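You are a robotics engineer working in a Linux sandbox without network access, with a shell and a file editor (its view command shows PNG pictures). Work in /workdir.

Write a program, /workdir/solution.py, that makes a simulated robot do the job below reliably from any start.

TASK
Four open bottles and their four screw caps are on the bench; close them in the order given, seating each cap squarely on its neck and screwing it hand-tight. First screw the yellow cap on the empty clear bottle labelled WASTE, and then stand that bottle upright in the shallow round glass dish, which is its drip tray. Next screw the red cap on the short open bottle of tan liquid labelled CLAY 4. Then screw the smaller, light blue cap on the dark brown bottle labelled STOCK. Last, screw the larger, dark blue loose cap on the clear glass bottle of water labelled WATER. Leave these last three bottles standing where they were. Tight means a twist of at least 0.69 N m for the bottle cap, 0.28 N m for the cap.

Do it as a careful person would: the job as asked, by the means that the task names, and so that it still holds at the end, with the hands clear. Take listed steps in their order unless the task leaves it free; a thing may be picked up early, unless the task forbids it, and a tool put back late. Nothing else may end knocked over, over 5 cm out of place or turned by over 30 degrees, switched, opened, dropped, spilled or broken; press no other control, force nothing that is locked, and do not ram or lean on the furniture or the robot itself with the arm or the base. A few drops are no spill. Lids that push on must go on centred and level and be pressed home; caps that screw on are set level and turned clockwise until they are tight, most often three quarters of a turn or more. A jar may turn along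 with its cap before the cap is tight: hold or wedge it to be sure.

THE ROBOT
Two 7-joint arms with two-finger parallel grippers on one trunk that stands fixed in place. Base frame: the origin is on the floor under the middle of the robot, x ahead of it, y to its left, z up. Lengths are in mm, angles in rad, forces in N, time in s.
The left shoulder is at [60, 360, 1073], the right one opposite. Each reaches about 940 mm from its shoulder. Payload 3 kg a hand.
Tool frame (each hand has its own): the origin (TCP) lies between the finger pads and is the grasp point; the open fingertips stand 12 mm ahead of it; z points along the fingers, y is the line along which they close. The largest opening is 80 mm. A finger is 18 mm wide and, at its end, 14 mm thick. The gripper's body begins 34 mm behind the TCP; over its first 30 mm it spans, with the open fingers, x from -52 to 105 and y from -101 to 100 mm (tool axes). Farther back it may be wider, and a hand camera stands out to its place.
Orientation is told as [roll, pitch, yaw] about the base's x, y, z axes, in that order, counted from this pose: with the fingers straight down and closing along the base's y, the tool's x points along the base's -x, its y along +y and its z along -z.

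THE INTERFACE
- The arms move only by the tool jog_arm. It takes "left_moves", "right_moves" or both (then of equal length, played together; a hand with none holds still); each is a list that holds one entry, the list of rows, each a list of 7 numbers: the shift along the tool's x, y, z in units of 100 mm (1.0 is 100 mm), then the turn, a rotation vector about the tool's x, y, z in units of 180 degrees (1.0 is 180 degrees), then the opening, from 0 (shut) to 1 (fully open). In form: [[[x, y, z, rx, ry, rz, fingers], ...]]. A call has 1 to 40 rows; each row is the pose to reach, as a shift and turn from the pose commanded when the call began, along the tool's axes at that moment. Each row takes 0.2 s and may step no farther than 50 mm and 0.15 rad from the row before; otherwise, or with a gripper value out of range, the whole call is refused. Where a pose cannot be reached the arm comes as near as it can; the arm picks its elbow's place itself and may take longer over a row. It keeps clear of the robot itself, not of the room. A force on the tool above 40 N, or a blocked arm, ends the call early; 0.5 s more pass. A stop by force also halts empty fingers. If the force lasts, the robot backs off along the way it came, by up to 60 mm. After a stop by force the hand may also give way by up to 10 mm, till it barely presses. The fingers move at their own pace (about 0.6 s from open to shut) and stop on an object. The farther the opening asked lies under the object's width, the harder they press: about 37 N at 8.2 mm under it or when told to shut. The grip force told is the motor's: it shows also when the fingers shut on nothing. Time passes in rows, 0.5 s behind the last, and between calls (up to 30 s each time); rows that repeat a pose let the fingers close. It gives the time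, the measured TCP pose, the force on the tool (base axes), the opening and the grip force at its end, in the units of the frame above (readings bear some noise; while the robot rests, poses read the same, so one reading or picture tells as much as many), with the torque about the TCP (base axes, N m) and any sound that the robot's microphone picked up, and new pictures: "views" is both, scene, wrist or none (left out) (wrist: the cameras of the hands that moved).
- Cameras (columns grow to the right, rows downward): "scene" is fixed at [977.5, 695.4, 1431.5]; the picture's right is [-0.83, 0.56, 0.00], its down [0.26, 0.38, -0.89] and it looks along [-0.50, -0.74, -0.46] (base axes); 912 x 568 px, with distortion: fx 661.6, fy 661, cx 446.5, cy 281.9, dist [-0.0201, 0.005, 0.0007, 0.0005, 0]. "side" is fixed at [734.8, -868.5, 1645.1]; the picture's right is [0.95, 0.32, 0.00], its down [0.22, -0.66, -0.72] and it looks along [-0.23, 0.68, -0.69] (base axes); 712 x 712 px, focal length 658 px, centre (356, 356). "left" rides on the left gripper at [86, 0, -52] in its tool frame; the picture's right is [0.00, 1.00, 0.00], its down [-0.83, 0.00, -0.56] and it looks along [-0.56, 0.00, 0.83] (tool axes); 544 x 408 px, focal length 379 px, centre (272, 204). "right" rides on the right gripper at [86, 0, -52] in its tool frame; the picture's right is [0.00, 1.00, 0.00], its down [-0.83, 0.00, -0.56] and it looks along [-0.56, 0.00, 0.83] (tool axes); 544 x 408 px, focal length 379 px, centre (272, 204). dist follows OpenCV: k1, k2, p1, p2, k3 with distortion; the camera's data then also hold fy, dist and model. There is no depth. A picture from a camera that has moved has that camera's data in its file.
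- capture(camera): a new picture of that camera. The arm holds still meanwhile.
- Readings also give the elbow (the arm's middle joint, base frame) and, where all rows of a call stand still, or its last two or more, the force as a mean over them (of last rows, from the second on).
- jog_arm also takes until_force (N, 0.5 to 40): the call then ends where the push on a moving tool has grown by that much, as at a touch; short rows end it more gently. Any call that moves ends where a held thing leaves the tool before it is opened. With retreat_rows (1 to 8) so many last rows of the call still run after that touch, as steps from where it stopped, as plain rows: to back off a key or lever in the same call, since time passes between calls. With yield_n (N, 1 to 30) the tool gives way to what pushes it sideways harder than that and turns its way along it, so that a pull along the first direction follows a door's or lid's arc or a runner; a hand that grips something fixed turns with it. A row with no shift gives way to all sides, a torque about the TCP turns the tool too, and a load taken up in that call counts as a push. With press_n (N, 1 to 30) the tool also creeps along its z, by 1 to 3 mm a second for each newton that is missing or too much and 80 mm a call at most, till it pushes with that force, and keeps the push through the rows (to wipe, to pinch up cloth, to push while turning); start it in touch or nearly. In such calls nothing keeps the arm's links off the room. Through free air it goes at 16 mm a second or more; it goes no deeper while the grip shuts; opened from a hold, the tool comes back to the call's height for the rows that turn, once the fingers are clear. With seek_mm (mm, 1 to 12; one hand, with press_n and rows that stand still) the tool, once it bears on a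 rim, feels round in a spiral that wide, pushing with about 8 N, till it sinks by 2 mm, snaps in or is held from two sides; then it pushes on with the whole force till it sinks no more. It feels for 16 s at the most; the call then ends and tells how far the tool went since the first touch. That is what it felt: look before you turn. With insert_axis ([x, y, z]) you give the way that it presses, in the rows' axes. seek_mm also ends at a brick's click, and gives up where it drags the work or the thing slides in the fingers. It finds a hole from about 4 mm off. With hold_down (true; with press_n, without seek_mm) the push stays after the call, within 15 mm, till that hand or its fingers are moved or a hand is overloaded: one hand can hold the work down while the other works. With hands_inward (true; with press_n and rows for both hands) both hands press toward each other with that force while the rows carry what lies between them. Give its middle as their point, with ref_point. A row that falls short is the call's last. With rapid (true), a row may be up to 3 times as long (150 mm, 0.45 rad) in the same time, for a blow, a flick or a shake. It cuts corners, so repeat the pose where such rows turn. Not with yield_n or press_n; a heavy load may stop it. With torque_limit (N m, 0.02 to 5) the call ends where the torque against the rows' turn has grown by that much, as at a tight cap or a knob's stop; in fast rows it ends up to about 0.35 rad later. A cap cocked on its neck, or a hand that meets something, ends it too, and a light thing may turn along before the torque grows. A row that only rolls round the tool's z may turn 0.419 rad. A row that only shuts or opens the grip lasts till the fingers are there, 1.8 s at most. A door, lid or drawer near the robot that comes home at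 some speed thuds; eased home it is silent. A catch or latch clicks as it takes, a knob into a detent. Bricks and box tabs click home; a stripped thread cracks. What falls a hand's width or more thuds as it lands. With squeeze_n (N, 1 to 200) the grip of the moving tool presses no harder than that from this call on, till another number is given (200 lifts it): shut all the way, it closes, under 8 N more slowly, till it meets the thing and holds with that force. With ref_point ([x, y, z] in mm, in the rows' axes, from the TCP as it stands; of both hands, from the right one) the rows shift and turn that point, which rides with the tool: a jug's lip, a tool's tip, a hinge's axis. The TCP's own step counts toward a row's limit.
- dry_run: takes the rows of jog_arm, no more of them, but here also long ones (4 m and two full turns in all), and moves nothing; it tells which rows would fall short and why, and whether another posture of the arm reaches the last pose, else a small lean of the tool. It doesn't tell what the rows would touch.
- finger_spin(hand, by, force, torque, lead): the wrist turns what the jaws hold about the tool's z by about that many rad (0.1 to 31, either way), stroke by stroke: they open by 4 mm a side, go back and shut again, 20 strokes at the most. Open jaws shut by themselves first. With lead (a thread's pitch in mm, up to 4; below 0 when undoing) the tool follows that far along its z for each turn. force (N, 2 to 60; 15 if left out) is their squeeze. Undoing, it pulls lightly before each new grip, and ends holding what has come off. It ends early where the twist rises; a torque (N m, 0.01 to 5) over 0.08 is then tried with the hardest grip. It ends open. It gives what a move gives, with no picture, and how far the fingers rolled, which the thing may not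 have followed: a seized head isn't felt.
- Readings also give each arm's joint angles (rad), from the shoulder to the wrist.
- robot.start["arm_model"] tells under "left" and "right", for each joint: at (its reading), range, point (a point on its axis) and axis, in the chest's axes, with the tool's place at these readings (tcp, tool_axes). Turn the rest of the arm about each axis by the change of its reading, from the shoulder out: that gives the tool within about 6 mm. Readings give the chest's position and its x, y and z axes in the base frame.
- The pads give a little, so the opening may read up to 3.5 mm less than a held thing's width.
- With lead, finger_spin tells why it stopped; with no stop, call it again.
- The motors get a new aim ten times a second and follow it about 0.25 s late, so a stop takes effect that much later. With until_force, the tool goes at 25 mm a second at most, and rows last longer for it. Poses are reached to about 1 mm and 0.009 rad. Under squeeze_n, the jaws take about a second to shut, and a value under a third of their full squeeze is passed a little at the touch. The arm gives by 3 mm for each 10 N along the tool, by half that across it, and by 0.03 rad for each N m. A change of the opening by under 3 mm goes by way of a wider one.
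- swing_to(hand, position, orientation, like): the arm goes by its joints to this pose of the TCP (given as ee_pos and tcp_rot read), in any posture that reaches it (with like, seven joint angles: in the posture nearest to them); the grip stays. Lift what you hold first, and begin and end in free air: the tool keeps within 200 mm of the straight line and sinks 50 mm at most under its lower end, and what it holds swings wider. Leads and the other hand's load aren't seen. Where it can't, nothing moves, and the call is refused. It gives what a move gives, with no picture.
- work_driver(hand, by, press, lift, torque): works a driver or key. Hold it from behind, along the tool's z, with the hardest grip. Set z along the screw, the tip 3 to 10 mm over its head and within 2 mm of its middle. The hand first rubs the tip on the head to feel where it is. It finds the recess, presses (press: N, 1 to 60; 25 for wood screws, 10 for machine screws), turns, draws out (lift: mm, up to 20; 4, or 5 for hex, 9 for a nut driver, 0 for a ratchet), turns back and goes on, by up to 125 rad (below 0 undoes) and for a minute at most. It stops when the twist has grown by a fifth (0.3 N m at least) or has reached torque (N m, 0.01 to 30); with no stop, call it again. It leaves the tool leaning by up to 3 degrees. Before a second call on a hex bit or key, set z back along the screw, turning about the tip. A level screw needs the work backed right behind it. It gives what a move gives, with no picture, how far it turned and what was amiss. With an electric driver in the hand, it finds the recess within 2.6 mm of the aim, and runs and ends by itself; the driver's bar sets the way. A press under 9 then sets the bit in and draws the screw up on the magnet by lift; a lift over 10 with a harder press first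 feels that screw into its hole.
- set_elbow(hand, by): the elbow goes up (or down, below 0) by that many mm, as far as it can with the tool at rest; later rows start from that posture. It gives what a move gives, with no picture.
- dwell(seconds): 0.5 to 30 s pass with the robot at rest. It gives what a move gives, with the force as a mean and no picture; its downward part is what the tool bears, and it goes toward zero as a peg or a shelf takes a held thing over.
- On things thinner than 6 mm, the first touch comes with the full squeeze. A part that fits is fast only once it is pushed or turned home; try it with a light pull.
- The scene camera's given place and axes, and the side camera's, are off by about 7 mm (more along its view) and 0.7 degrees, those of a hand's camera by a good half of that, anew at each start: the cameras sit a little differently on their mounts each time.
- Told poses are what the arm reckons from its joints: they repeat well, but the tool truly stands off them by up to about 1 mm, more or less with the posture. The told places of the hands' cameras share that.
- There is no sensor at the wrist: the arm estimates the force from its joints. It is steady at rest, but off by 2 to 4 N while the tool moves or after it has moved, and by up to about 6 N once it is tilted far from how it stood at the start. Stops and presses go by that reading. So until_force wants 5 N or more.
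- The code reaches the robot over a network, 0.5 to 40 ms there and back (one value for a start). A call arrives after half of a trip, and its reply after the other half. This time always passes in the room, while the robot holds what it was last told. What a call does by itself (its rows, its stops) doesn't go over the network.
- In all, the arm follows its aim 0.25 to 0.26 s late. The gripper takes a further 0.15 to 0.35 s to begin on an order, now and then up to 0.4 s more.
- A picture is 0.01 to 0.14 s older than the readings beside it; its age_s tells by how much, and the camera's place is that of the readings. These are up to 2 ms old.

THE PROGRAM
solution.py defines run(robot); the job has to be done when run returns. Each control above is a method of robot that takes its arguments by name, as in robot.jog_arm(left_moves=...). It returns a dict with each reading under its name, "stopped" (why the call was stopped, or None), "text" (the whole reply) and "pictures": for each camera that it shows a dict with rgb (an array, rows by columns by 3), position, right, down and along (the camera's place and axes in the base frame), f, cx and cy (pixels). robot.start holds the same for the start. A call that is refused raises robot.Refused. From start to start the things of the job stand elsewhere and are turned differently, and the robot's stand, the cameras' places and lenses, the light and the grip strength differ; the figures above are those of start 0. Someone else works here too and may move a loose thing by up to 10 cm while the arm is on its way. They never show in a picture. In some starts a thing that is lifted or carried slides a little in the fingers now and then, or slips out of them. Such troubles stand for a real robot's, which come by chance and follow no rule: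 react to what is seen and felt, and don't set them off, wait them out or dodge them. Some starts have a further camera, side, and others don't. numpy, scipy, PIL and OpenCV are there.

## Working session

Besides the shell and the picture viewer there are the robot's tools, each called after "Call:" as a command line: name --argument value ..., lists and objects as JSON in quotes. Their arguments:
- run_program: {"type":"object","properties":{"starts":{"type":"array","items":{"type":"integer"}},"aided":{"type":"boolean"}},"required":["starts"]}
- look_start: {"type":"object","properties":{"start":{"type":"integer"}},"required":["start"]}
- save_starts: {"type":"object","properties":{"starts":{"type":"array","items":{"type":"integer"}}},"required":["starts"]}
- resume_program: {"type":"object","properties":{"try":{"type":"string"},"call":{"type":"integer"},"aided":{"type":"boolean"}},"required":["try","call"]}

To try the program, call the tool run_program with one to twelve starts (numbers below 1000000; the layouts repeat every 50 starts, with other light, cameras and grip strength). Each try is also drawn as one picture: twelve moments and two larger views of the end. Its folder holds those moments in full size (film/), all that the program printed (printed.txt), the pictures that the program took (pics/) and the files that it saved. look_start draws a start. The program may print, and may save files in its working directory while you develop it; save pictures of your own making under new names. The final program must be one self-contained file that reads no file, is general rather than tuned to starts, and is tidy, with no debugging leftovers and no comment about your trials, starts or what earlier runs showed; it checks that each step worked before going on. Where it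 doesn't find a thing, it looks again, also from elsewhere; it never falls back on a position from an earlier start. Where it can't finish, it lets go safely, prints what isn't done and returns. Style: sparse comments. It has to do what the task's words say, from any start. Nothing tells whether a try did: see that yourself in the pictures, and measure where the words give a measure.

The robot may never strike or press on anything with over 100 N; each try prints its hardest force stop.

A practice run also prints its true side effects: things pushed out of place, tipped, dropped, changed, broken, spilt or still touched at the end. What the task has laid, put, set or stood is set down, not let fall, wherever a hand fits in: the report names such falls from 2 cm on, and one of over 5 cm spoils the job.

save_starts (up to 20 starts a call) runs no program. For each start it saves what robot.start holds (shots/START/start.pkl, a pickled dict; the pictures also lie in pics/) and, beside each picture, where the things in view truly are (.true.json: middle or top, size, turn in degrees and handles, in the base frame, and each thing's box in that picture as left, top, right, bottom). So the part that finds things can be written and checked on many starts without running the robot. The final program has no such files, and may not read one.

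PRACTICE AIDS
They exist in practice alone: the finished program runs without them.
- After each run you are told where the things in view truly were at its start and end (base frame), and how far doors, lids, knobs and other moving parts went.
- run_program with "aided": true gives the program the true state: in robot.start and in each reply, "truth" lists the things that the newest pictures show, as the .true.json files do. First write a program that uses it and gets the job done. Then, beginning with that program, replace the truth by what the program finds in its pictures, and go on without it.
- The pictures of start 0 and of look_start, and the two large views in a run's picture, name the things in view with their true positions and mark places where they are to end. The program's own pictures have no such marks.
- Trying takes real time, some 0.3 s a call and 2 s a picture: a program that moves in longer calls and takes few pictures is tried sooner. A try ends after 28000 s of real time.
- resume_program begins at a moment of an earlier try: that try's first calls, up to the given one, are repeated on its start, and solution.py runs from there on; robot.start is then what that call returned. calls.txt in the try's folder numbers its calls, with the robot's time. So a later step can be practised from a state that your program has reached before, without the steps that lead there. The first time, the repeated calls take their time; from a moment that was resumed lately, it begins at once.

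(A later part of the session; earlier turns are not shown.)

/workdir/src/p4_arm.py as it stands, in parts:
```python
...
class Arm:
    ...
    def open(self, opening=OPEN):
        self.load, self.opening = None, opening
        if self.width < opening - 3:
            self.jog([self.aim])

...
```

Call:
run_program --starts '[30,31,32,33,34,35,36,37,38,39,40,41]'

```text
start 30: the program ran to its end; ended at 786 s after 401 calls; force stops 0; side effects: none; picture: runs/033_start30/film.png
truly, at the start (base frame, mm): waste bottle middle [610.0, 122.0, 970.0], turned -103.0 degrees; petri dish middle [691.0, -587.0, 907.0], turned 86.0 degrees; sample bottle middle [732.0, 157.0, 957.0], turned -51.0 degrees; lab bottle middle [674.0, -30.0, 968.0], turned 45.0 degrees; water bottle middle [653.0, -190.0, 970.0], turned 76.0 degrees; bottle cap middle [570.0, -230.0, 913.0], turned -90.0 degrees; green capillary tube middle [834.0, -343.0, 1037.0]; cap middle [570.0, -110.0, 913.0], turned -90.0 degrees; gas manifold middle [822.0, -265.0, 994.0], turned -90.0 degrees; vial head middle [847.0, -357.0, 995.0], turned -90.0 degrees; vial head middle [861.0, -296.0, 1000.0], turned -90.0 degrees; vial head middle [837.0, -418.0, 995.0], turned -90.0 degrees; bottle cap middle [580.0, 230.0, 915.0], turned -90.0 degrees; vial head middle [869.0, -233.0, 998.0], turned -90.0 degrees; glass vial middle [848.0, -357.0, 958.0], turned -90.0 degrees; aluminium vial block middle [835.0, -339.0, 957.0], turned -100.0 degrees
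truly, at the end (base frame, mm): waste bottle middle [691.0, -587.0, 974.0], turned -168.0 degrees; petri dish middle [691.0, -587.0, 907.0], turned 86.0 degrees; sample bottle middle [732.0, 156.0, 957.0], turned -53.0 degrees; lab bottle middle [672.0, -32.0, 968.0], turned 43.0 degrees; water bottle middle [650.0, -192.0, 970.0], turned 75.0 degrees
truly, parts that move: centrifuge mains switch turns from -12 (shut) to 12 (open) degrees: -12 at the start, -12 to -12 on the way, -12 at the end; centrifuge stop button slides from 0 (shut) to 3 (open) mm: -0 at the start, -0 to -0 on the way, -0 at the end; centrifuge start button slides from 0 (shut) to 3 (open) mm: -0 at the start, -0 to -0 on the way, -0 at the end; top drawer slides from 0 (shut) to 475 (open) mm: 0 at the start, 0 to 0 on the way, 0 at the end; centrifuge lid turns from 0 (shut) to 100 (open) degrees: -0 at the start, -0 to -0 on the way, -0 at the end; second drawer slides from 0 (shut) to 475 (open) mm: 0 at the start, 0 to 0 on the way, 0 at the end
All four bottles are closed.

start 31: the program ran to its end; ended at 949 s after 491 calls; force stops 0; side effects: none; picture: runs/033_start31/film.png
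truly, at the start (base frame, mm): waste bottle middle [592.0, -3.0, 970.0], turned 80.0 degrees; petri dish middle [673.0, -355.0, 907.0], turned 66.0 degrees; sample bottle middle [791.0, 93.0, 957.0], turned 119.0 degrees; lab bottle middle [783.0, -54.0, 968.0], turned -14.0 degrees; water bottle middle [714.0, -221.0, 970.0], turned 126.0 degrees; bottle cap middle [630.0, 230.0, 915.0], turned -90.0 degrees; long capillary tube middle [873.0, -396.0, 1072.0]; bottle cap middle [700.0, 310.0, 913.0], turned -90.0 degrees; bottle cap middle [620.0, -230.0, 913.0], turned -90.0 degrees; green capillary tube middle [884.0, -343.0, 1037.0]; medium capillary tube middle [900.0, -279.0, 1072.0]; gas manifold middle [872.0, -265.0, 994.0], turned -90.0 degrees; vial head middle [887.0, -418.0, 995.0], turned -90.0 degrees; vial head middle [897.0, -357.0, 995.0], turned -90.0 degrees; vial head middle [911.0, -296.0, 1000.0], turned -90.0 degrees; cap middle [620.0, -110.0, 913.0], turned -90.0 degrees
truly, at the end (base frame, mm): waste bottle middle [673.0, -355.0, 974.0], turned 45.0 degrees; petri dish middle [673.0, -355.0, 907.0], turned 66.0 degrees; sample bottle middle [793.0, 93.0, 957.0], turned 100.0 degrees; lab bottle middle [785.0, -55.0, 968.0], turned -20.0 degrees; water bottle middle [713.0, -220.0, 970.0], turned 118.0 degrees
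truly, parts that move: centrifuge mains switch turns from -12 (shut) to 12 (open) degrees: -12 at the start, -12 to -12 on the way, -12 at the end; top drawer slides from 0 (shut) to 475 (open) mm: 0 at the start, 0 to 0 on the way, 0 at the end
All four bottles are closed.

start 32: the program ran to its end; ended at 942 s after 467 calls; force stops 0; side effects: none; picture: runs/033_start32/film.png
truly, at the start (base frame, mm): waste bottle middle [599.0, -18.0, 970.0], turned 121.0 degrees; petri dish middle [594.0, -573.0, 907.0], turned -81.0 degrees; sample bottle middle [784.0, 43.0, 957.0], turned -39.0 degrees; lab bottle middle [781.0, -128.0, 968.0], turned 178.0 degrees; water bottle middle [694.0, -146.0, 970.0], turned -177.0 degrees; bottle cap middle [630.0, 180.0, 915.0], turned -90.0 degrees; bottle cap middle [620.0, -280.0, 913.0], turned -90.0 degrees; bottle cap middle [700.0, 260.0, 913.0], turned -90.0 degrees; cap middle [620.0, -160.0, 913.0], turned -90.0 degrees; long capillary tube middle [873.0, -446.0, 1072.0]
truly, at the end (base frame, mm): waste bottle middle [593.0, -573.0, 974.0], turned 61.0 degrees; petri dish middle [594.0, -573.0, 907.0], turned -81.0 degrees; sample bottle middle [784.0, 42.0, 957.0], turned -46.0 degrees; lab bottle middle [781.0, -128.0, 968.0], turned 173.0 degrees; water bottle middle [693.0, -146.0, 970.0], turned -178.0 degrees; bottle cap middle [593.0, -573.0, 1034.0], turned -115.0 degrees
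truly, parts that move: centrifuge mains switch turns from -12 (shut) to 12 (open) degrees: -12 at the start, -12 to -12 on the way, -12 at the end; centrifuge stop button slides from 0 (shut) to 3 (open) mm: -0 at the start, -0 to -0 on the way, -0 at the end; top drawer slides from 0 (shut) to 475 (open) mm: 0 at the start, 0 to 0 on the way, 0 at the end
All four bottles are closed.

start 33: the program ran to its end; ended at 811 s after 417 calls; force stops 0; side effects: none; picture: runs/033_start33/film.png
truly, at the start (base frame, mm): waste bottle middle [629.0, -71.0, 970.0], turned 28.0 degrees; petri dish middle [687.0, -484.0, 907.0], turned -174.0 degrees; sample bottle middle [770.0, 100.0, 957.0], turned -90.0 degrees; lab bottle middle [774.0, 0.0, 968.0], turned -137.0 degrees; water bottle middle [730.0, -218.0, 970.0], turned -129.0 degrees; bottle cap middle [630.0, 180.0, 915.0], turned -90.0 degrees; bottle cap middle [620.0, -280.0, 913.0], turned -90.0 degrees; cap middle [620.0, -160.0, 913.0], turned -90.0 degrees; bottle cap middle [700.0, 260.0, 913.0], turned -90.0 degrees
truly, at the end (base frame, mm): waste bottle middle [686.0, -484.0, 974.0], turned -15.0 degrees; petri dish middle [687.0, -484.0, 907.0], turned -174.0 degrees; sample bottle middle [769.0, 100.0, 957.0], turned -90.0 degrees; lab bottle middle [774.0, -1.0, 968.0], turned -141.0 degrees; water bottle middle [727.0, -218.0, 970.0], turned -131.0 degrees
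truly, parts that move: centrifuge mains switch turns from -12 (shut) to 12 (open) degrees: -12 at the start, -12 to -12 on the way, -12 at the end; centrifuge stop button slides from 0 (shut) to 3 (open) mm: -0 at the start, -0 to -0 on the way, -0 at the end
All four bottles are closed.

start 34: the program ran to its end; ended at 841 s after 431 calls; force stops 0; side effects: none; picture: runs/033_start34/film.png
truly, at the start (base frame, mm): waste bottle middle [580.0, -5.0, 970.0], turned -124.0 degrees; petri dish middle [694.0, -447.0, 907.0], turned 6.0 degrees; sample bottle middle [743.0, 90.0, 957.0], turned -52.0 degrees; lab bottle middle [716.0, -39.0, 968.0], turned -54.0 degrees; water bottle middle [683.0, -147.0, 970.0], turned -94.0 degrees; cap middle [570.0, -160.0, 913.0], turned -90.0 degrees; bottle cap middle [570.0, -280.0, 913.0], turned -90.0 degrees; bottle cap middle [580.0, 180.0, 915.0], turned -90.0 degrees; bottle cap middle [650.0, 260.0, 913.0], turned -90.0 degrees; medium capillary tube middle [850.0, -330.0, 1072.0]; gas manifold middle [821.0, -315.0, 994.0], turned -90.0 degrees; green capillary tube middle [834.0, -393.0, 1037.0]; vial head middle [869.0, -283.0, 998.0], turned -90.0 degrees; long capillary tube middle [823.0, -446.0, 1072.0]
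truly, at the end (base frame, mm): waste bottle middle [693.0, -447.0, 974.0], turned -169.0 degrees; petri dish middle [694.0, -447.0, 907.0], turned 6.0 degrees; sample bottle middle [739.0, 90.0, 957.0], turned -56.0 degrees; lab bottle middle [717.0, -38.0, 968.0], turned -57.0 degrees; water bottle middle [682.0, -145.0, 970.0], turned -101.0 degrees
truly, parts that move: centrifuge mains switch turns from -12 (shut) to 12 (open) degrees: -12 at the start, -12 to -12 on the way, -12 at the end; centrifuge stop button slides from 0 (shut) to 3 (open) mm: -0 at the start, -0 to -0 on the way, -0 at the end; centrifuge start button slides from 0 (shut) to 3 (open) mm: -0 at the start, -0 to -0 on the way, -0 at the end; centrifuge lid turns from 0 (shut) to 100 (open) degrees: -0 at the start, -0 to -0 on the way, -0 at the end; top drawer slides from 0 (shut) to 475 (open) mm: 0 at the start, 0 to 0 on the way, 0 at the end
All four bottles are closed.

start 35: the program ran to its end; ended at 807 s after 415 calls; force stops 0; side effects: none; picture: runs/033_start35/film.png
truly, at the start (base frame, mm): waste bottle middle [615.0, 3.0, 970.0], turned 14.0 degrees; petri dish middle [657.0, -396.0, 907.0], turned -69.0 degrees; sample bottle middle [536.0, 114.0, 957.0], turned -17.0 degrees; lab bottle middle [657.0, -101.0, 968.0], turned -167.0 degrees; water bottle middle [700.0, -204.0, 970.0], turned -61.0 degrees; bottle cap middle [570.0, -230.0, 913.0], turned -90.0 degrees; cap middle [570.0, -110.0, 913.0], turned -90.0 degrees; bottle cap middle [580.0, 230.0, 915.0], turned -90.0 degrees; bottle cap middle [650.0, 310.0, 913.0], turned -90.0 degrees; green capillary tube middle [834.0, -343.0, 1037.0]; gas manifold middle [821.0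, -265.0, 994.0], turned -90.0 degrees; vial head middle [861.0, -297.0, 1000.0], turned -90.0 degrees; vial head middle [869.0, -233.0, 998.0], turned -90.0 degrees; vial head middle [847.0, -357.0, 995.0], turned -90.0 degrees
truly, at the end (base frame, mm): waste bottle middle [656.0, -396.0, 974.0], turned -33.0 degrees; petri dish middle [657.0, -396.0, 907.0], turned -69.0 degrees; sample bottle middle [534.0, 112.0, 957.0], turned -25.0 degrees; lab bottle middle [656.0, -101.0, 968.0], turned -167.0 degrees; water bottle middle [700.0, -204.0, 970.0], turned -76.0 degrees
truly, parts that move: centrifuge mains switch turns from -12 (shut) to 12 (open) degrees: -12 at the start, -12 to -12 on the way, -12 at the end; centrifuge stop button slides from 0 (shut) to 3 (open) mm: -0 at the start, -0 to -0 on the way, -0 at the end; centrifuge start button slides from 0 (shut) to 3 (open) mm: -0 at the start, -0 to -0 on the way, -0 at the end; top drawer slides from 0 (shut) to 475 (open) mm: 0 at the start, 0 to 0 on the way, 0 at the end
All four bottles are closed.

start 36: the program ran to its end; ended at 834 s after 408 calls; force stops 0; side effects: none; picture: runs/033_start36/film.png
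truly, at the start (base frame, mm): waste bottle middle [605.0, 39.0, 970.0], turned 17.0 degrees; petri dish middle [675.0, -315.0, 907.0], turned 103.0 degrees; sample bottle middle [797.0, 200.0, 957.0], turned 114.0 degrees; lab bottle middle [731.0, 54.0, 968.0], turned -48.0 degrees; water bottle middle [724.0, -135.0, 970.0], turned -157.0 degrees; medium capillary tube middle [900.0, -230.0, 1072.0]; bottle cap middle [620.0, -180.0, 913.0], turned -90.0 degrees; long capillary tube middle [873.0, -346.0, 1072.0]; green capillary tube middle [884.0, -293.0, 1037.0]; cap middle [620.0, -60.0, 913.0], turned -90.0 degrees; gas manifold middle [871.0, -215.0, 994.0], turned -90.0 degrees; bottle cap middle [630.0, 280.0, 915.0], turned -90.0 degrees; vial head middle [911.0, -247.0, 1000.0], turned -90.0 degrees; vial head middle [919.0, -183.0, 998.0], turned -90.0 degrees; vial head middle [897.0, -307.0, 995.0], turned -90.0 degrees; bottle cap middle [700.0, 360.0, 913.0], turned -90.0 degrees
truly, at the end (base frame, mm): waste bottle middle [675.0, -315.0, 974.0], turned -25.0 degrees; petri dish middle [675.0, -315.0, 907.0], turned 103.0 degrees; sample bottle middle [797.0, 199.0, 957.0], turned 94.0 degrees; lab bottle middle [730.0, 54.0, 968.0], turned -51.0 degrees; water bottle middle [725.0, -134.0, 970.0], turned -160.0 degrees
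truly, parts that move: centrifuge mains switch turns from -12 (shut) to 12 (open) degrees: -12 at the start, -12 to -12 on the way, -12 at the end; top drawer slides from 0 (shut) to 475 (open) mm: 0 at the start, 0 to 0 on the way, 0 at the end
All four bottles are closed.

start 37: the program ran to its end; ended at 1221 s after 581 calls; force stops 0; side effects: none; picture: runs/033_start37/film.png
truly, at the start (base frame, mm): waste bottle middle [639.0, -50.0, 970.0], turned -44.0 degrees; petri dish middle [661.0, -563.0, 907.0], turned -48.0 degrees; sample bottle middle [786.0, 76.0, 957.0], turned -75.0 degrees; lab bottle middle [777.0, -26.0, 968.0], turned -138.0 degrees; water bottle middle [802.0, -197.0, 970.0], turned 170.0 degrees; bottle cap middle [670.0, -280.0, 913.0], turned -90.0 degrees; cap middle [670.0, -160.0, 913.0], turned -90.0 degrees; bottle cap middle [680.0, 180.0, 915.0], turned -90.0 degrees; medium capillary tube middle [950.0, -329.0, 1072.0]; long capillary tube middle [923.0, -446.0, 1072.0]; green capillary tube middle [934.0, -393.0, 1037.0]; gas manifold middle [922.0, -315.0, 994.0], turned -90.0 degrees; bottle cap middle [750.0, 260.0, 913.0], turned -90.0 degrees; vial head middle [961.0, -346.0, 1000.0], turned -90.0 degrees; vial head middle [969.0, -283.0, 998.0], turned -90.0 degrees; vial head middle [947.0, -407.0, 995.0], turned -90.0 degrees
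truly, at the end (base frame, mm): waste bottle middle [660.0, -564.0, 974.0], turned -94.0 degrees; petri dish middle [661.0, -563.0, 907.0], turned -48.0 degrees; sample bottle middle [787.0, 75.0, 957.0], turned -81.0 degrees; lab bottle middle [775.0, -26.0, 968.0], turned -141.0 degrees; water bottle middle [800.0, -196.0, 970.0], turned 158.0 degrees; bottle cap middle [660.0, -564.0, 1034.0], turned -102.0 degrees
truly, parts that move: centrifuge mains switch turns from -12 (shut) to 12 (open) degrees: -12 at the start, -12 to -12 on the way, -12 at the end; top drawer slides from 0 (shut) to 475 (open) mm: 0 at the start, 0 to 0 on the way, 0 at the end
All four bottles are closed.

start 38: the program ran to its end; ended at 967 s after 496 calls; force stops 0; side effects: none; picture: runs/033_start38/film.png
truly, at the start (base frame, mm): waste bottle middle [603.0, -37.0, 970.0], turned 167.0 degrees; petri dish middle [644.0, -580.0, 907.0], turned -14.0 degrees; sample bottle middle [751.0, 72.0, 957.0], turned -174.0 degrees; lab bottle middle [727.0, -64.0, 968.0], turned 84.0 degrees; water bottle middle [733.0, -189.0, 970.0], turned 81.0 degrees; bottle cap middle [620.0, -280.0, 913.0], turned -90.0 degrees; bottle cap middle [630.0, 180.0, 915.0], turned -90.0 degrees; cap middle [620.0, -160.0, 913.0], turned -90.0 degrees; bottle cap middle [700.0, 260.0, 913.0], turned -90.0 degrees; medium capillary tube middle [900.0, -329.0, 1072.0]; long capillary tube middle [873.0, -446.0, 1072.0]; green capillary tube middle [884.0, -393.0, 1037.0]
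truly, at the end (base frame, mm): waste bottle middle [643.0, -581.0, 974.0], turned 105.0 degrees; petri dish middle [644.0, -580.0, 907.0], turned -14.0 degrees; sample bottle middle [751.0, 72.0, 957.0], turned -178.0 degrees; lab bottle middle [725.0, -62.0, 968.0], turned 84.0 degrees; water bottle middle [732.0, -186.0, 970.0], turned 70.0 degrees; bottle cap middle [643.0, -581.0, 1034.0], turned -118.0 degrees
truly, parts that move: centrifuge mains switch turns from -12 (shut) to 12 (open) degrees: -12 at the start, -12 to -12 on the way, -12 at the end; centrifuge stop button slides from 0 (shut) to 3 (open) mm: -0 at the start, -0 to -0 on the way, -0 at the end
All four bottles are closed.

start 39: the program ran to its end; ended at 986 s after 520 calls; force stops 0; side effects: none; picture: runs/033_start39/film.png
truly, at the start (base frame, mm): waste bottle middle [684.0, 129.0, 970.0], turned -106.0 degrees; petri dish middle [673.0, -326.0, 907.0], turned 14.0 degrees; sample bottle middle [787.0, 169.0, 957.0], turned -67.0 degrees; lab bottle middle [763.0, 10.0, 968.0], turned 19.0 degrees; water bottle middle [670.0, 35.0, 970.0], turned 91.0 degrees; bottle cap middle [670.0, -180.0, 913.0], turned -90.0 degrees; bottle cap middle [680.0, 280.0, 915.0], turned -90.0 degrees; cap middle [670.0, -60.0, 913.0], turned -90.0 degrees; medium capillary tube middle [950.0, -230.0, 1072.0]; long capillary tube middle [923.0, -346.0, 1072.0]; green capillary tube middle [934.0, -293.0, 1037.0]; gas manifold middle [921.0, -215.0, 994.0], turned -90.0 degrees; bottle cap middle [750.0, 360.0, 913.0], turned -90.0 degrees; vial head middle [961.0, -247.0, 1000.0], turned -90.0 degrees; vial head middle [969.0, -183.0, 998.0], turned -90.0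 degrees; vial head middle [947.0, -307.0, 995.0], turned -90.0 degrees
truly, at the end (base frame, mm): waste bottle middle [676.0, -327.0, 974.0], turned -155.0 degrees; petri dish middle [673.0, -326.0, 907.0], turned 14.0 degrees; sample bottle middle [788.0, 169.0, 957.0], turned -73.0 degrees; lab bottle middle [767.0, 10.0, 968.0], turned 7.0 degrees; water bottle middle [670.0, 33.0, 970.0], turned 82.0 degrees
truly, parts that move: centrifuge mains switch turns from -12 (shut) to 12 (open) degrees: -12 at the start, -12 to -12 on the way, -12 at the end; top drawer slides from 0 (shut) to 475 (open) mm: 0 at the start, 0 to 0 on the way, 0 at the end
All four bottles are closed.

start 40: the program ran to its end; ended at 933 s after 479 calls; force stops 0; side effects: none; picture: runs/033_start40/film.png
truly, at the start (base frame, mm): waste bottle middle [630.0, 18.0, 970.0], turned -138.0 degrees; petri dish middle [687.0, -488.0, 907.0], turned 135.0 degrees; sample bottle middle [783.0, 97.0, 957.0], turned 1.0 degrees; lab bottle middle [788.0, -87.0, 968.0], turned 176.0 degrees; water bottle middle [697.0, -167.0, 970.0], turned -85.0 degrees; bottle cap middle [620.0, -230.0, 913.0], turned -90.0 degrees; long capillary tube middle [873.0, -396.0, 1072.0]; medium capillary tube middle [900.0, -279.0, 1072.0]; green capillary tube middle [884.0, -343.0, 1037.0]; cap middle [620.0, -110.0, 913.0], turned -90.0 degrees; gas manifold middle [872.0, -265.0, 994.0], turned -90.0 degrees; bottle cap middle [630.0, 230.0, 915.0], turned -90.0 degrees; vial head middle [897.0, -357.0, 995.0], turned -90.0 degrees; vial head middle [911.0, -296.0, 1000.0], turned -90.0 degrees; vial head middle [887.0, -418.0, 995.0], turned -90.0 degrees;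 vial head middle [919.0, -233.0, 998.0], turned -90.0 degrees
truly, at the end (base frame, mm): waste bottle middle [687.0, -487.0, 974.0], turned 174.0 degrees; petri dish middle [687.0, -488.0, 907.0], turned 135.0 degrees; sample bottle middle [780.0, 97.0, 957.0], turned -8.0 degrees; lab bottle middle [793.0, -90.0, 968.0], turned 157.0 degrees; water bottle middle [698.0, -165.0, 970.0], turned -88.0 degrees
truly, parts that move: centrifuge mains switch turns from -12 (shut) to 12 (open) degrees: -12 at the start, -12 to -12 on the way, -12 at the end; top drawer slides from 0 (shut) to 475 (open) mm: 0 at the start, 0 to 0 on the way, 0 at the end
All four bottles are closed.

start 41: the program ran to its end; ended at 806 s after 417 calls; force stops 0; side effects: none; picture: runs/033_start41/film.png
truly, at the start (base frame, mm): waste bottle middle [632.0, -14.0, 970.0], turned -14.0 degrees; petri dish middle [751.0, -488.0, 907.0], turned -169.0 degrees; sample bottle middle [717.0, 157.0, 957.0], turned 16.0 degrees; lab bottle middle [759.0, 61.0, 968.0], turned -75.0 degrees; water bottle middle [756.0, -136.0, 970.0], turned -146.0 degrees; bottle cap middle [630.0, 230.0, 915.0], turned -90.0 degrees; long capillary tube middle [873.0, -396.0, 1072.0]; medium capillary tube middle [900.0, -280.0, 1072.0]; bottle cap middle [620.0, -230.0, 913.0], turned -90.0 degrees; green capillary tube middle [884.0, -343.0, 1037.0]; bottle cap middle [700.0, 310.0, 913.0], turned -90.0 degrees; cap middle [620.0, -110.0, 913.0], turned -90.0 degrees; gas manifold middle [871.0, -265.0, 994.0], turned -90.0 degrees; vial head middle [911.0, -297.0, 1000.0], turned -90.0 degrees; vial head middle [897.0, -357.0, 995.0], turned -90.0 degrees; vial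 head middle [886.0, -418.0, 995.0], turned -90.0 degrees
truly, at the end (base frame, mm): waste bottle middle [751.0, -488.0, 974.0], turned -56.0 degrees; petri dish middle [751.0, -488.0, 907.0], turned -169.0 degrees; sample bottle middle [717.0, 156.0, 957.0], turned 8.0 degrees; lab bottle middle [761.0, 61.0, 968.0], turned -78.0 degrees; water bottle middle [753.0, -139.0, 970.0], turned -146.0 degrees
truly, parts that move: centrifuge mains switch turns from -12 (shut) to 12 (open) degrees: -12 at the start, -12 to -12 on the way, -12 at the end; top drawer slides from 0 (shut) to 475 (open) mm: 0 at the start, 0 to 0 on the way, 0 at the end
All four bottles are closed.
```

```bash
cd /workdir; ls runs/033_start30 runs/033_start30/film; head -c 1200 runs/033_start30/calls.txt; ls runs/033_start30/pics | tail -4; python3 -c "
from PIL import Image
print(Image.open('runs/033_start30/film.png').size)"
```

```text
runs/033_start30:
calls.txt
film
film.png
pics
printed.txt
solution.py

runs/033_start30/film:
00_0s.png
01_41s.png
02_65s.png
03_109s.png
04_136s.png
05_191s.png
06_245s.png
07_341s.png
08_422s.png
09_582s.png
10_683s.png
11_786s.png
1 2.2 s jog_arm
2 3.7 s jog_arm
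3 4.7 s jog_arm
4 6.1 s jog_arm
5 7.0 s jog_arm
6 8.4 s jog_arm
7 9.3 s jog_arm
8 10.6 s jog_arm
9 11.5 s jog_arm
10 15.1 s jog_arm
11 17.2 s jog_arm
12 18.1 s jog_arm
13 19.5 s jog_arm
14 20.4 s jog_arm
15 29.1 s jog_arm
16 30.0 s jog_arm
17 33.8 s jog_arm
18 34.7 s jog_arm
19 36.1 s jog_arm
20 37.0 s jog_arm
21 38.4 s jog_arm
22 39.3 s jog_arm
23 41.1 s jog_arm
24 42.0 s jog_arm
25 46.4 s jog_arm
26 49.3 s jog_arm
27 53.2 s jog_arm
28 54.1 s jog_arm
29 57.5 s jog_arm
30 58.5 s jog_arm
31 60.2 s jog_arm
32 61.1 s jog_arm
33 62.5 s jog_arm
34 63.5 s jog_arm
35 65.4 s jog_arm
36 66.3 s jog_arm
37 75.8 s jog_arm
38 77.2 s jog_arm
39 78.1 s jog_arm
40 80.2 s jog_arm
41 81.2 s jog_arm
42 83.0 s jog_arm
43 84.0 s jog_arm
44 91.2 s jog_arm
45 93.0 s jog_arm
46 96.2 s jog_arm
47 97.1 s jog_arm
48 98.7 s jog_arm
49 99.8 s jog_arm
50 100.5 s jog_arm
51 102.4 s jog_arm
52 103.2 s jog_arm
53 103.9 s jog_arm
54 105.5 s jog_arm
55 106.2 s jog_arm
56 106.9 s jog_arm
57 108.6 s jog_arm
58 109.3 s jog_arm
59 110.0 s jog_arm
60 111.6 s jog_arm
61 112.3 s jog_arm
62 113.1 s jog_arm
63 114.7 s jog_arm
64 115.4 s jog_arm
65 116.2 s jog_arm
66 117.8 s jog_arm
67 118.5 s 448_left.json
448_left.png
451_left.json
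451_left.png
(1280, 1000)
```

View /workdir/runs/033_start37/film.png

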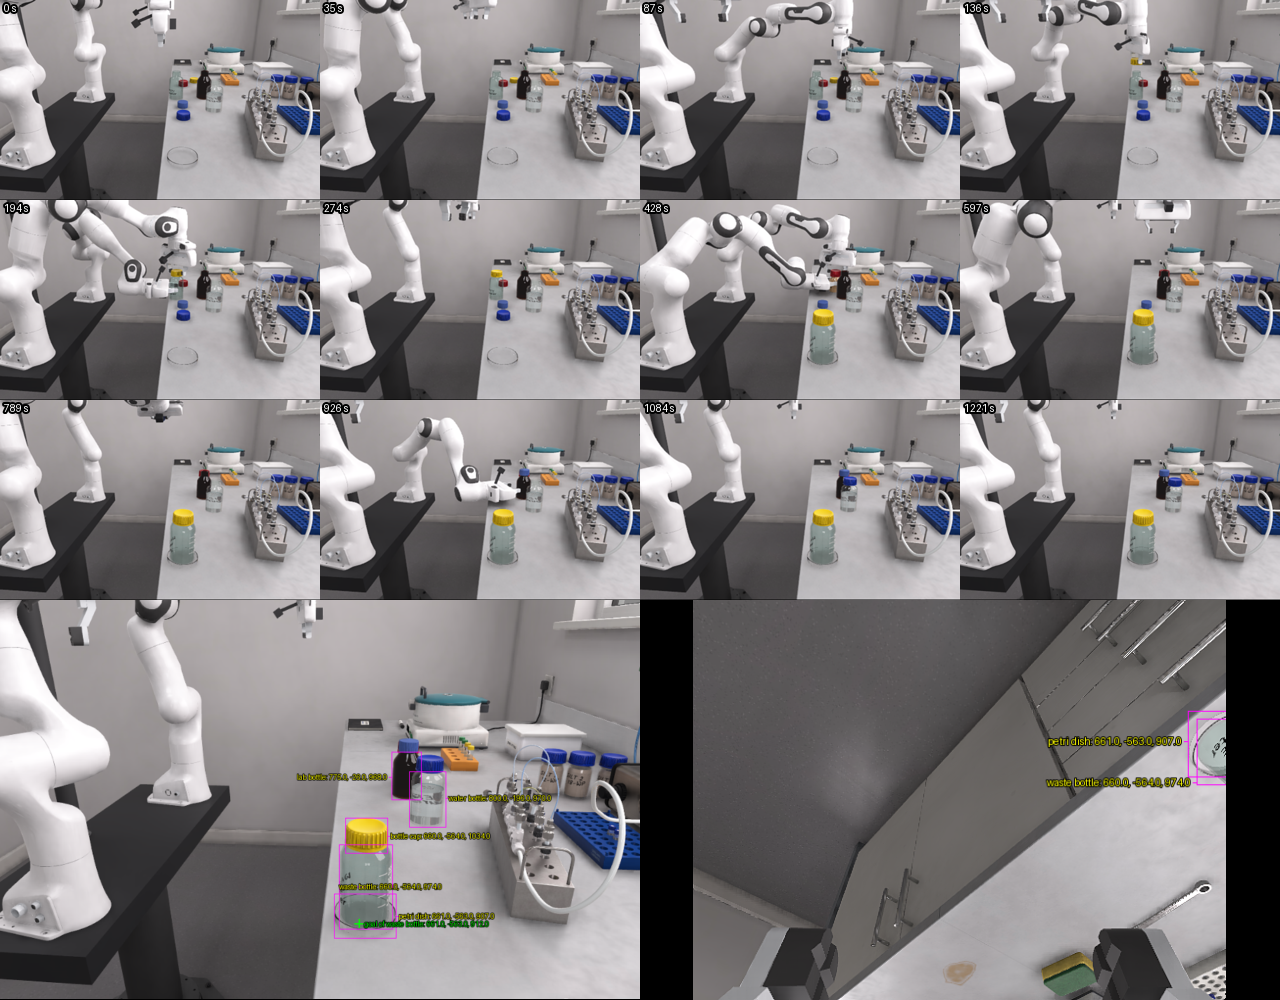

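```bash
cd /workdir && cat > dev/ends.py <<'E'
import sys,glob,re
from PIL import Image,ImageDraw
runs=sorted(glob.glob(f'runs/{sys.argv[1]}_start*'),key=lambda r:int(r.split('start')[1]))
n=3;W,H=272,204
M=Image.new('RGB',(2*n*W,H*((len(runs)+1)//2)))
for i,r in enumerate(runs):
    ps=sorted(glob.glob(r+'/pics/*.png'),key=lambda p:int(re.findall(r'(\d+)_\w+\.png',p)[0]))[-n:]
    for k,p in enumerate(ps):
        im=Image.open(p).convert('RGB').resize((W,H),Image.LANCZOS)
        ImageDraw.Draw(im).text((3,3),r.split('_')[1],fill=(255,0,0))
        M.paste(im,((i%2*n+k)*W,i//2*H))
M.save('v/ends.png')
E
python3 dev/ends.py 033; cat dev/lv.py; ls runs/033_start37/pics/*.png | xargs -n1 basename | tr '\n' ' '; cut -d' ' -f4- runs/033_start37/calls.txt | sort | uniq -c
```

```text
import pickle,time,sys,glob
sys.path.insert(0,'.'); import mont
exec(''.join(open(f).read() for f in sorted(glob.glob('src/p[0-9]_*.py'))))
np.set_printoptions(precision=2,suppress=True,linewidth=200)
def load(run,only=None):
    D=pickle.load(open(f'runs/{run}/views.pkl','rb'));V={}
    for d in D['views']:
        if only and d['n'] not in only: continue
        bgr=cv2.imread(f"runs/{run}/view{d['n']:03d}.png")
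        v=View(dict(d['pic'],rgb=bgr[...,::-1]),d['mount'],d['tcp'],d['tool'],d['width']);v.d=d;v.bgr=bgr;v.T={}
        for n,xy,foot,cap,lev in d['things']:
            t=Thing(n,xy);t.foot=foot;t.cap=cap and Thing(cap);t.cap_level=lev;v.T[n]=t
        V[d['n']]=v
    return V,D
def overlay(v,things=None,k=2):
    im=cv2.resize(v.bgr,None,fx=k,fy=k,interpolation=cv2.INTER_CUBIC);al=list(v.T.values())
    cv2.drawContours(im,[c*k for c in cv2.findContours(v.blocked,0,1)[0]],-1,(255,0,255))
    for t in things or al:
        p,_,_=v.outline(t,v.hidden(al,t))
        for u in v.project(p): cv2.circle(im,tuple(int(x) for x in np.rint((u+.5)*k-.5)),1,(0,255,0),-1)
    cv2.putText(im,str(v.d['n']),(5,20),0,.7,(0,0,255),2)
    return im
def drawmap(D,things):
    h,top=D['height'],D['top']
    im=cv2.applyColorMap(np.clip(h*1.18,0,255).astype(np.uint8),cv2.COLORMAP_JET);im[h==0]=200;im[~top]=60
    im=cv2.resize(im,None,fx=4,fy=4,interpolation=cv2.INTER_NEAREST)
    for t in things:
        c=(t.xy-[-100,-1150])/10*4+2;cv2.circle(im,(int(c[1]),int(c[0])),int(t.kind.radius*.4),(0,0,0),1)
    return im[80:,100:-60]
if __name__=='__main__':
    ims=[]
    for a in sys.argv[2:]:
        run,ns=a.split(':');V,D=load(run,[int(n) for n in ns.split(',') if n!='m'])
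        ims+=[overlay(v) for v in V.values()]
        if 'm' in ns: ims.append(drawmap(D,list(V.values())[-1].T.values()))
    c=int(sys.argv[1]);mont.mont(ims,'v/m.png',c,min(1088,1500//c))
000_left.png 000_right.png 000_scene.png 000_side.png 003_left.png 006_left.png 008_left.png 011_left.png 015_right.png 017_right.png 021_right.png 023_right.png 026_right.png 028_right.png 031_right.png 033_right.png 037_right.png 041_right.png 043_right.png 050_left.png 052_left.png 055_left.png 057_left.png 060_left.png 064_left.png 069_right.png 074_left.png 079_left.png 096_left.png 101_right.png 107_left.png 154_left.png 156_left.png 159_right.png 163_right.png 165_right.png 170_right.png 174_right.png 181_right.png 183_right.png 186_left.png 191_left.png 208_right.png 213_left.png 215_left.png 220_left.png 223_left.png 228_left.png 235_right.png 293_left.png 296_left.png 298_left.png 302_left.png 305_left.png 311_left.png 314_right.png 317_left.png 320_right.png 330_right.png 333_left.png 336_right.png 339_right.png 341_right.png 343_right.png 345_right.png 347_right.png 351_right.png 364_right.png 367_left.png 370_right.png 373_right.png 375_right.png 377_right.png 379_right.png 381_right.png 383_right.png 393_right.png 398_left.png 402_right.png 404_right.png 408_right.png 410_right.png 412_right.png 414_right.png 439_left.png 442_left.png 444_left.png 446_left.png 448_left.png 450_left.png 455_right.png 460_right.png 475_right.png 479_left.png 484_left.png 523_right.png 525_right.png 527_right.png 529_right.png 534_right.png 550_right.png 552_right.png 554_right.png 558_right.png 561_right.png 566_right.png 572_left.png 611_right.png 613_right.png 615_right.png 619_right.png 622_right.png 627_right.png 630_right.png 633_left.png 636_right.png     568 jog_arm
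     13 swing_to
```

View /workdir/v/ends.png

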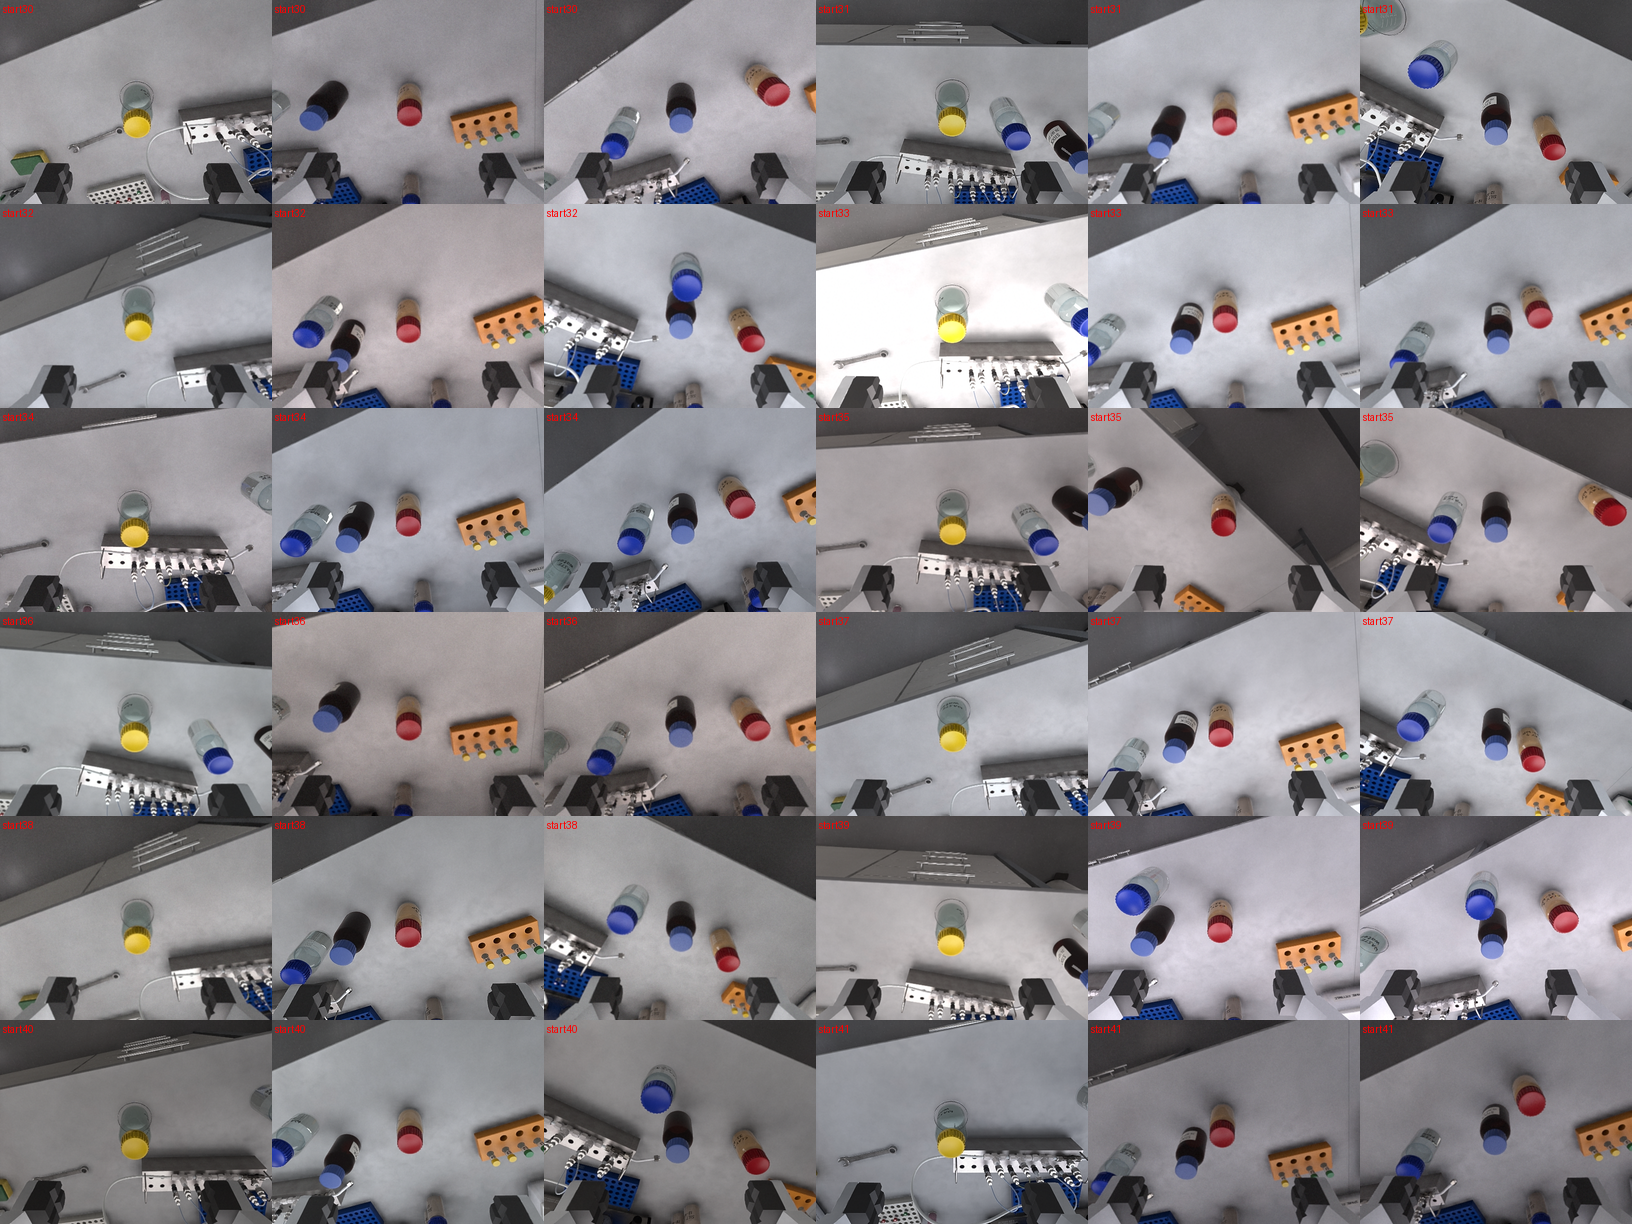

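```bash
cd /workdir && cat > dev/pm.py <<'E'
import sys,glob,re
from PIL import Image,ImageDraw
r,a,b=sys.argv[1],int(sys.argv[2]),int(sys.argv[3])
num=lambda p:int(re.findall(r'(\d+)_\w+\.png',p)[0])
ps=[p for p in sorted(glob.glob(f'runs/{r}/pics/*.png'),key=num) if a<=num(p)<=b]
c=6;W,H=272,204
M=Image.new('RGB',(c*W,H*((len(ps)+c-1)//c)))
for i,p in enumerate(ps):
    im=Image.open(p).convert('RGB').resize((W,H),Image.LANCZOS)
    ImageDraw.Draw(im).text((3,3),p.split('/')[-1],fill=(255,0,0))
    M.paste(im,(i%c*W,i//c*H))
M.save('v/pm.png')
E
python3 dev/pm.py 033_start37 314 484
```

```text
(no output)
```

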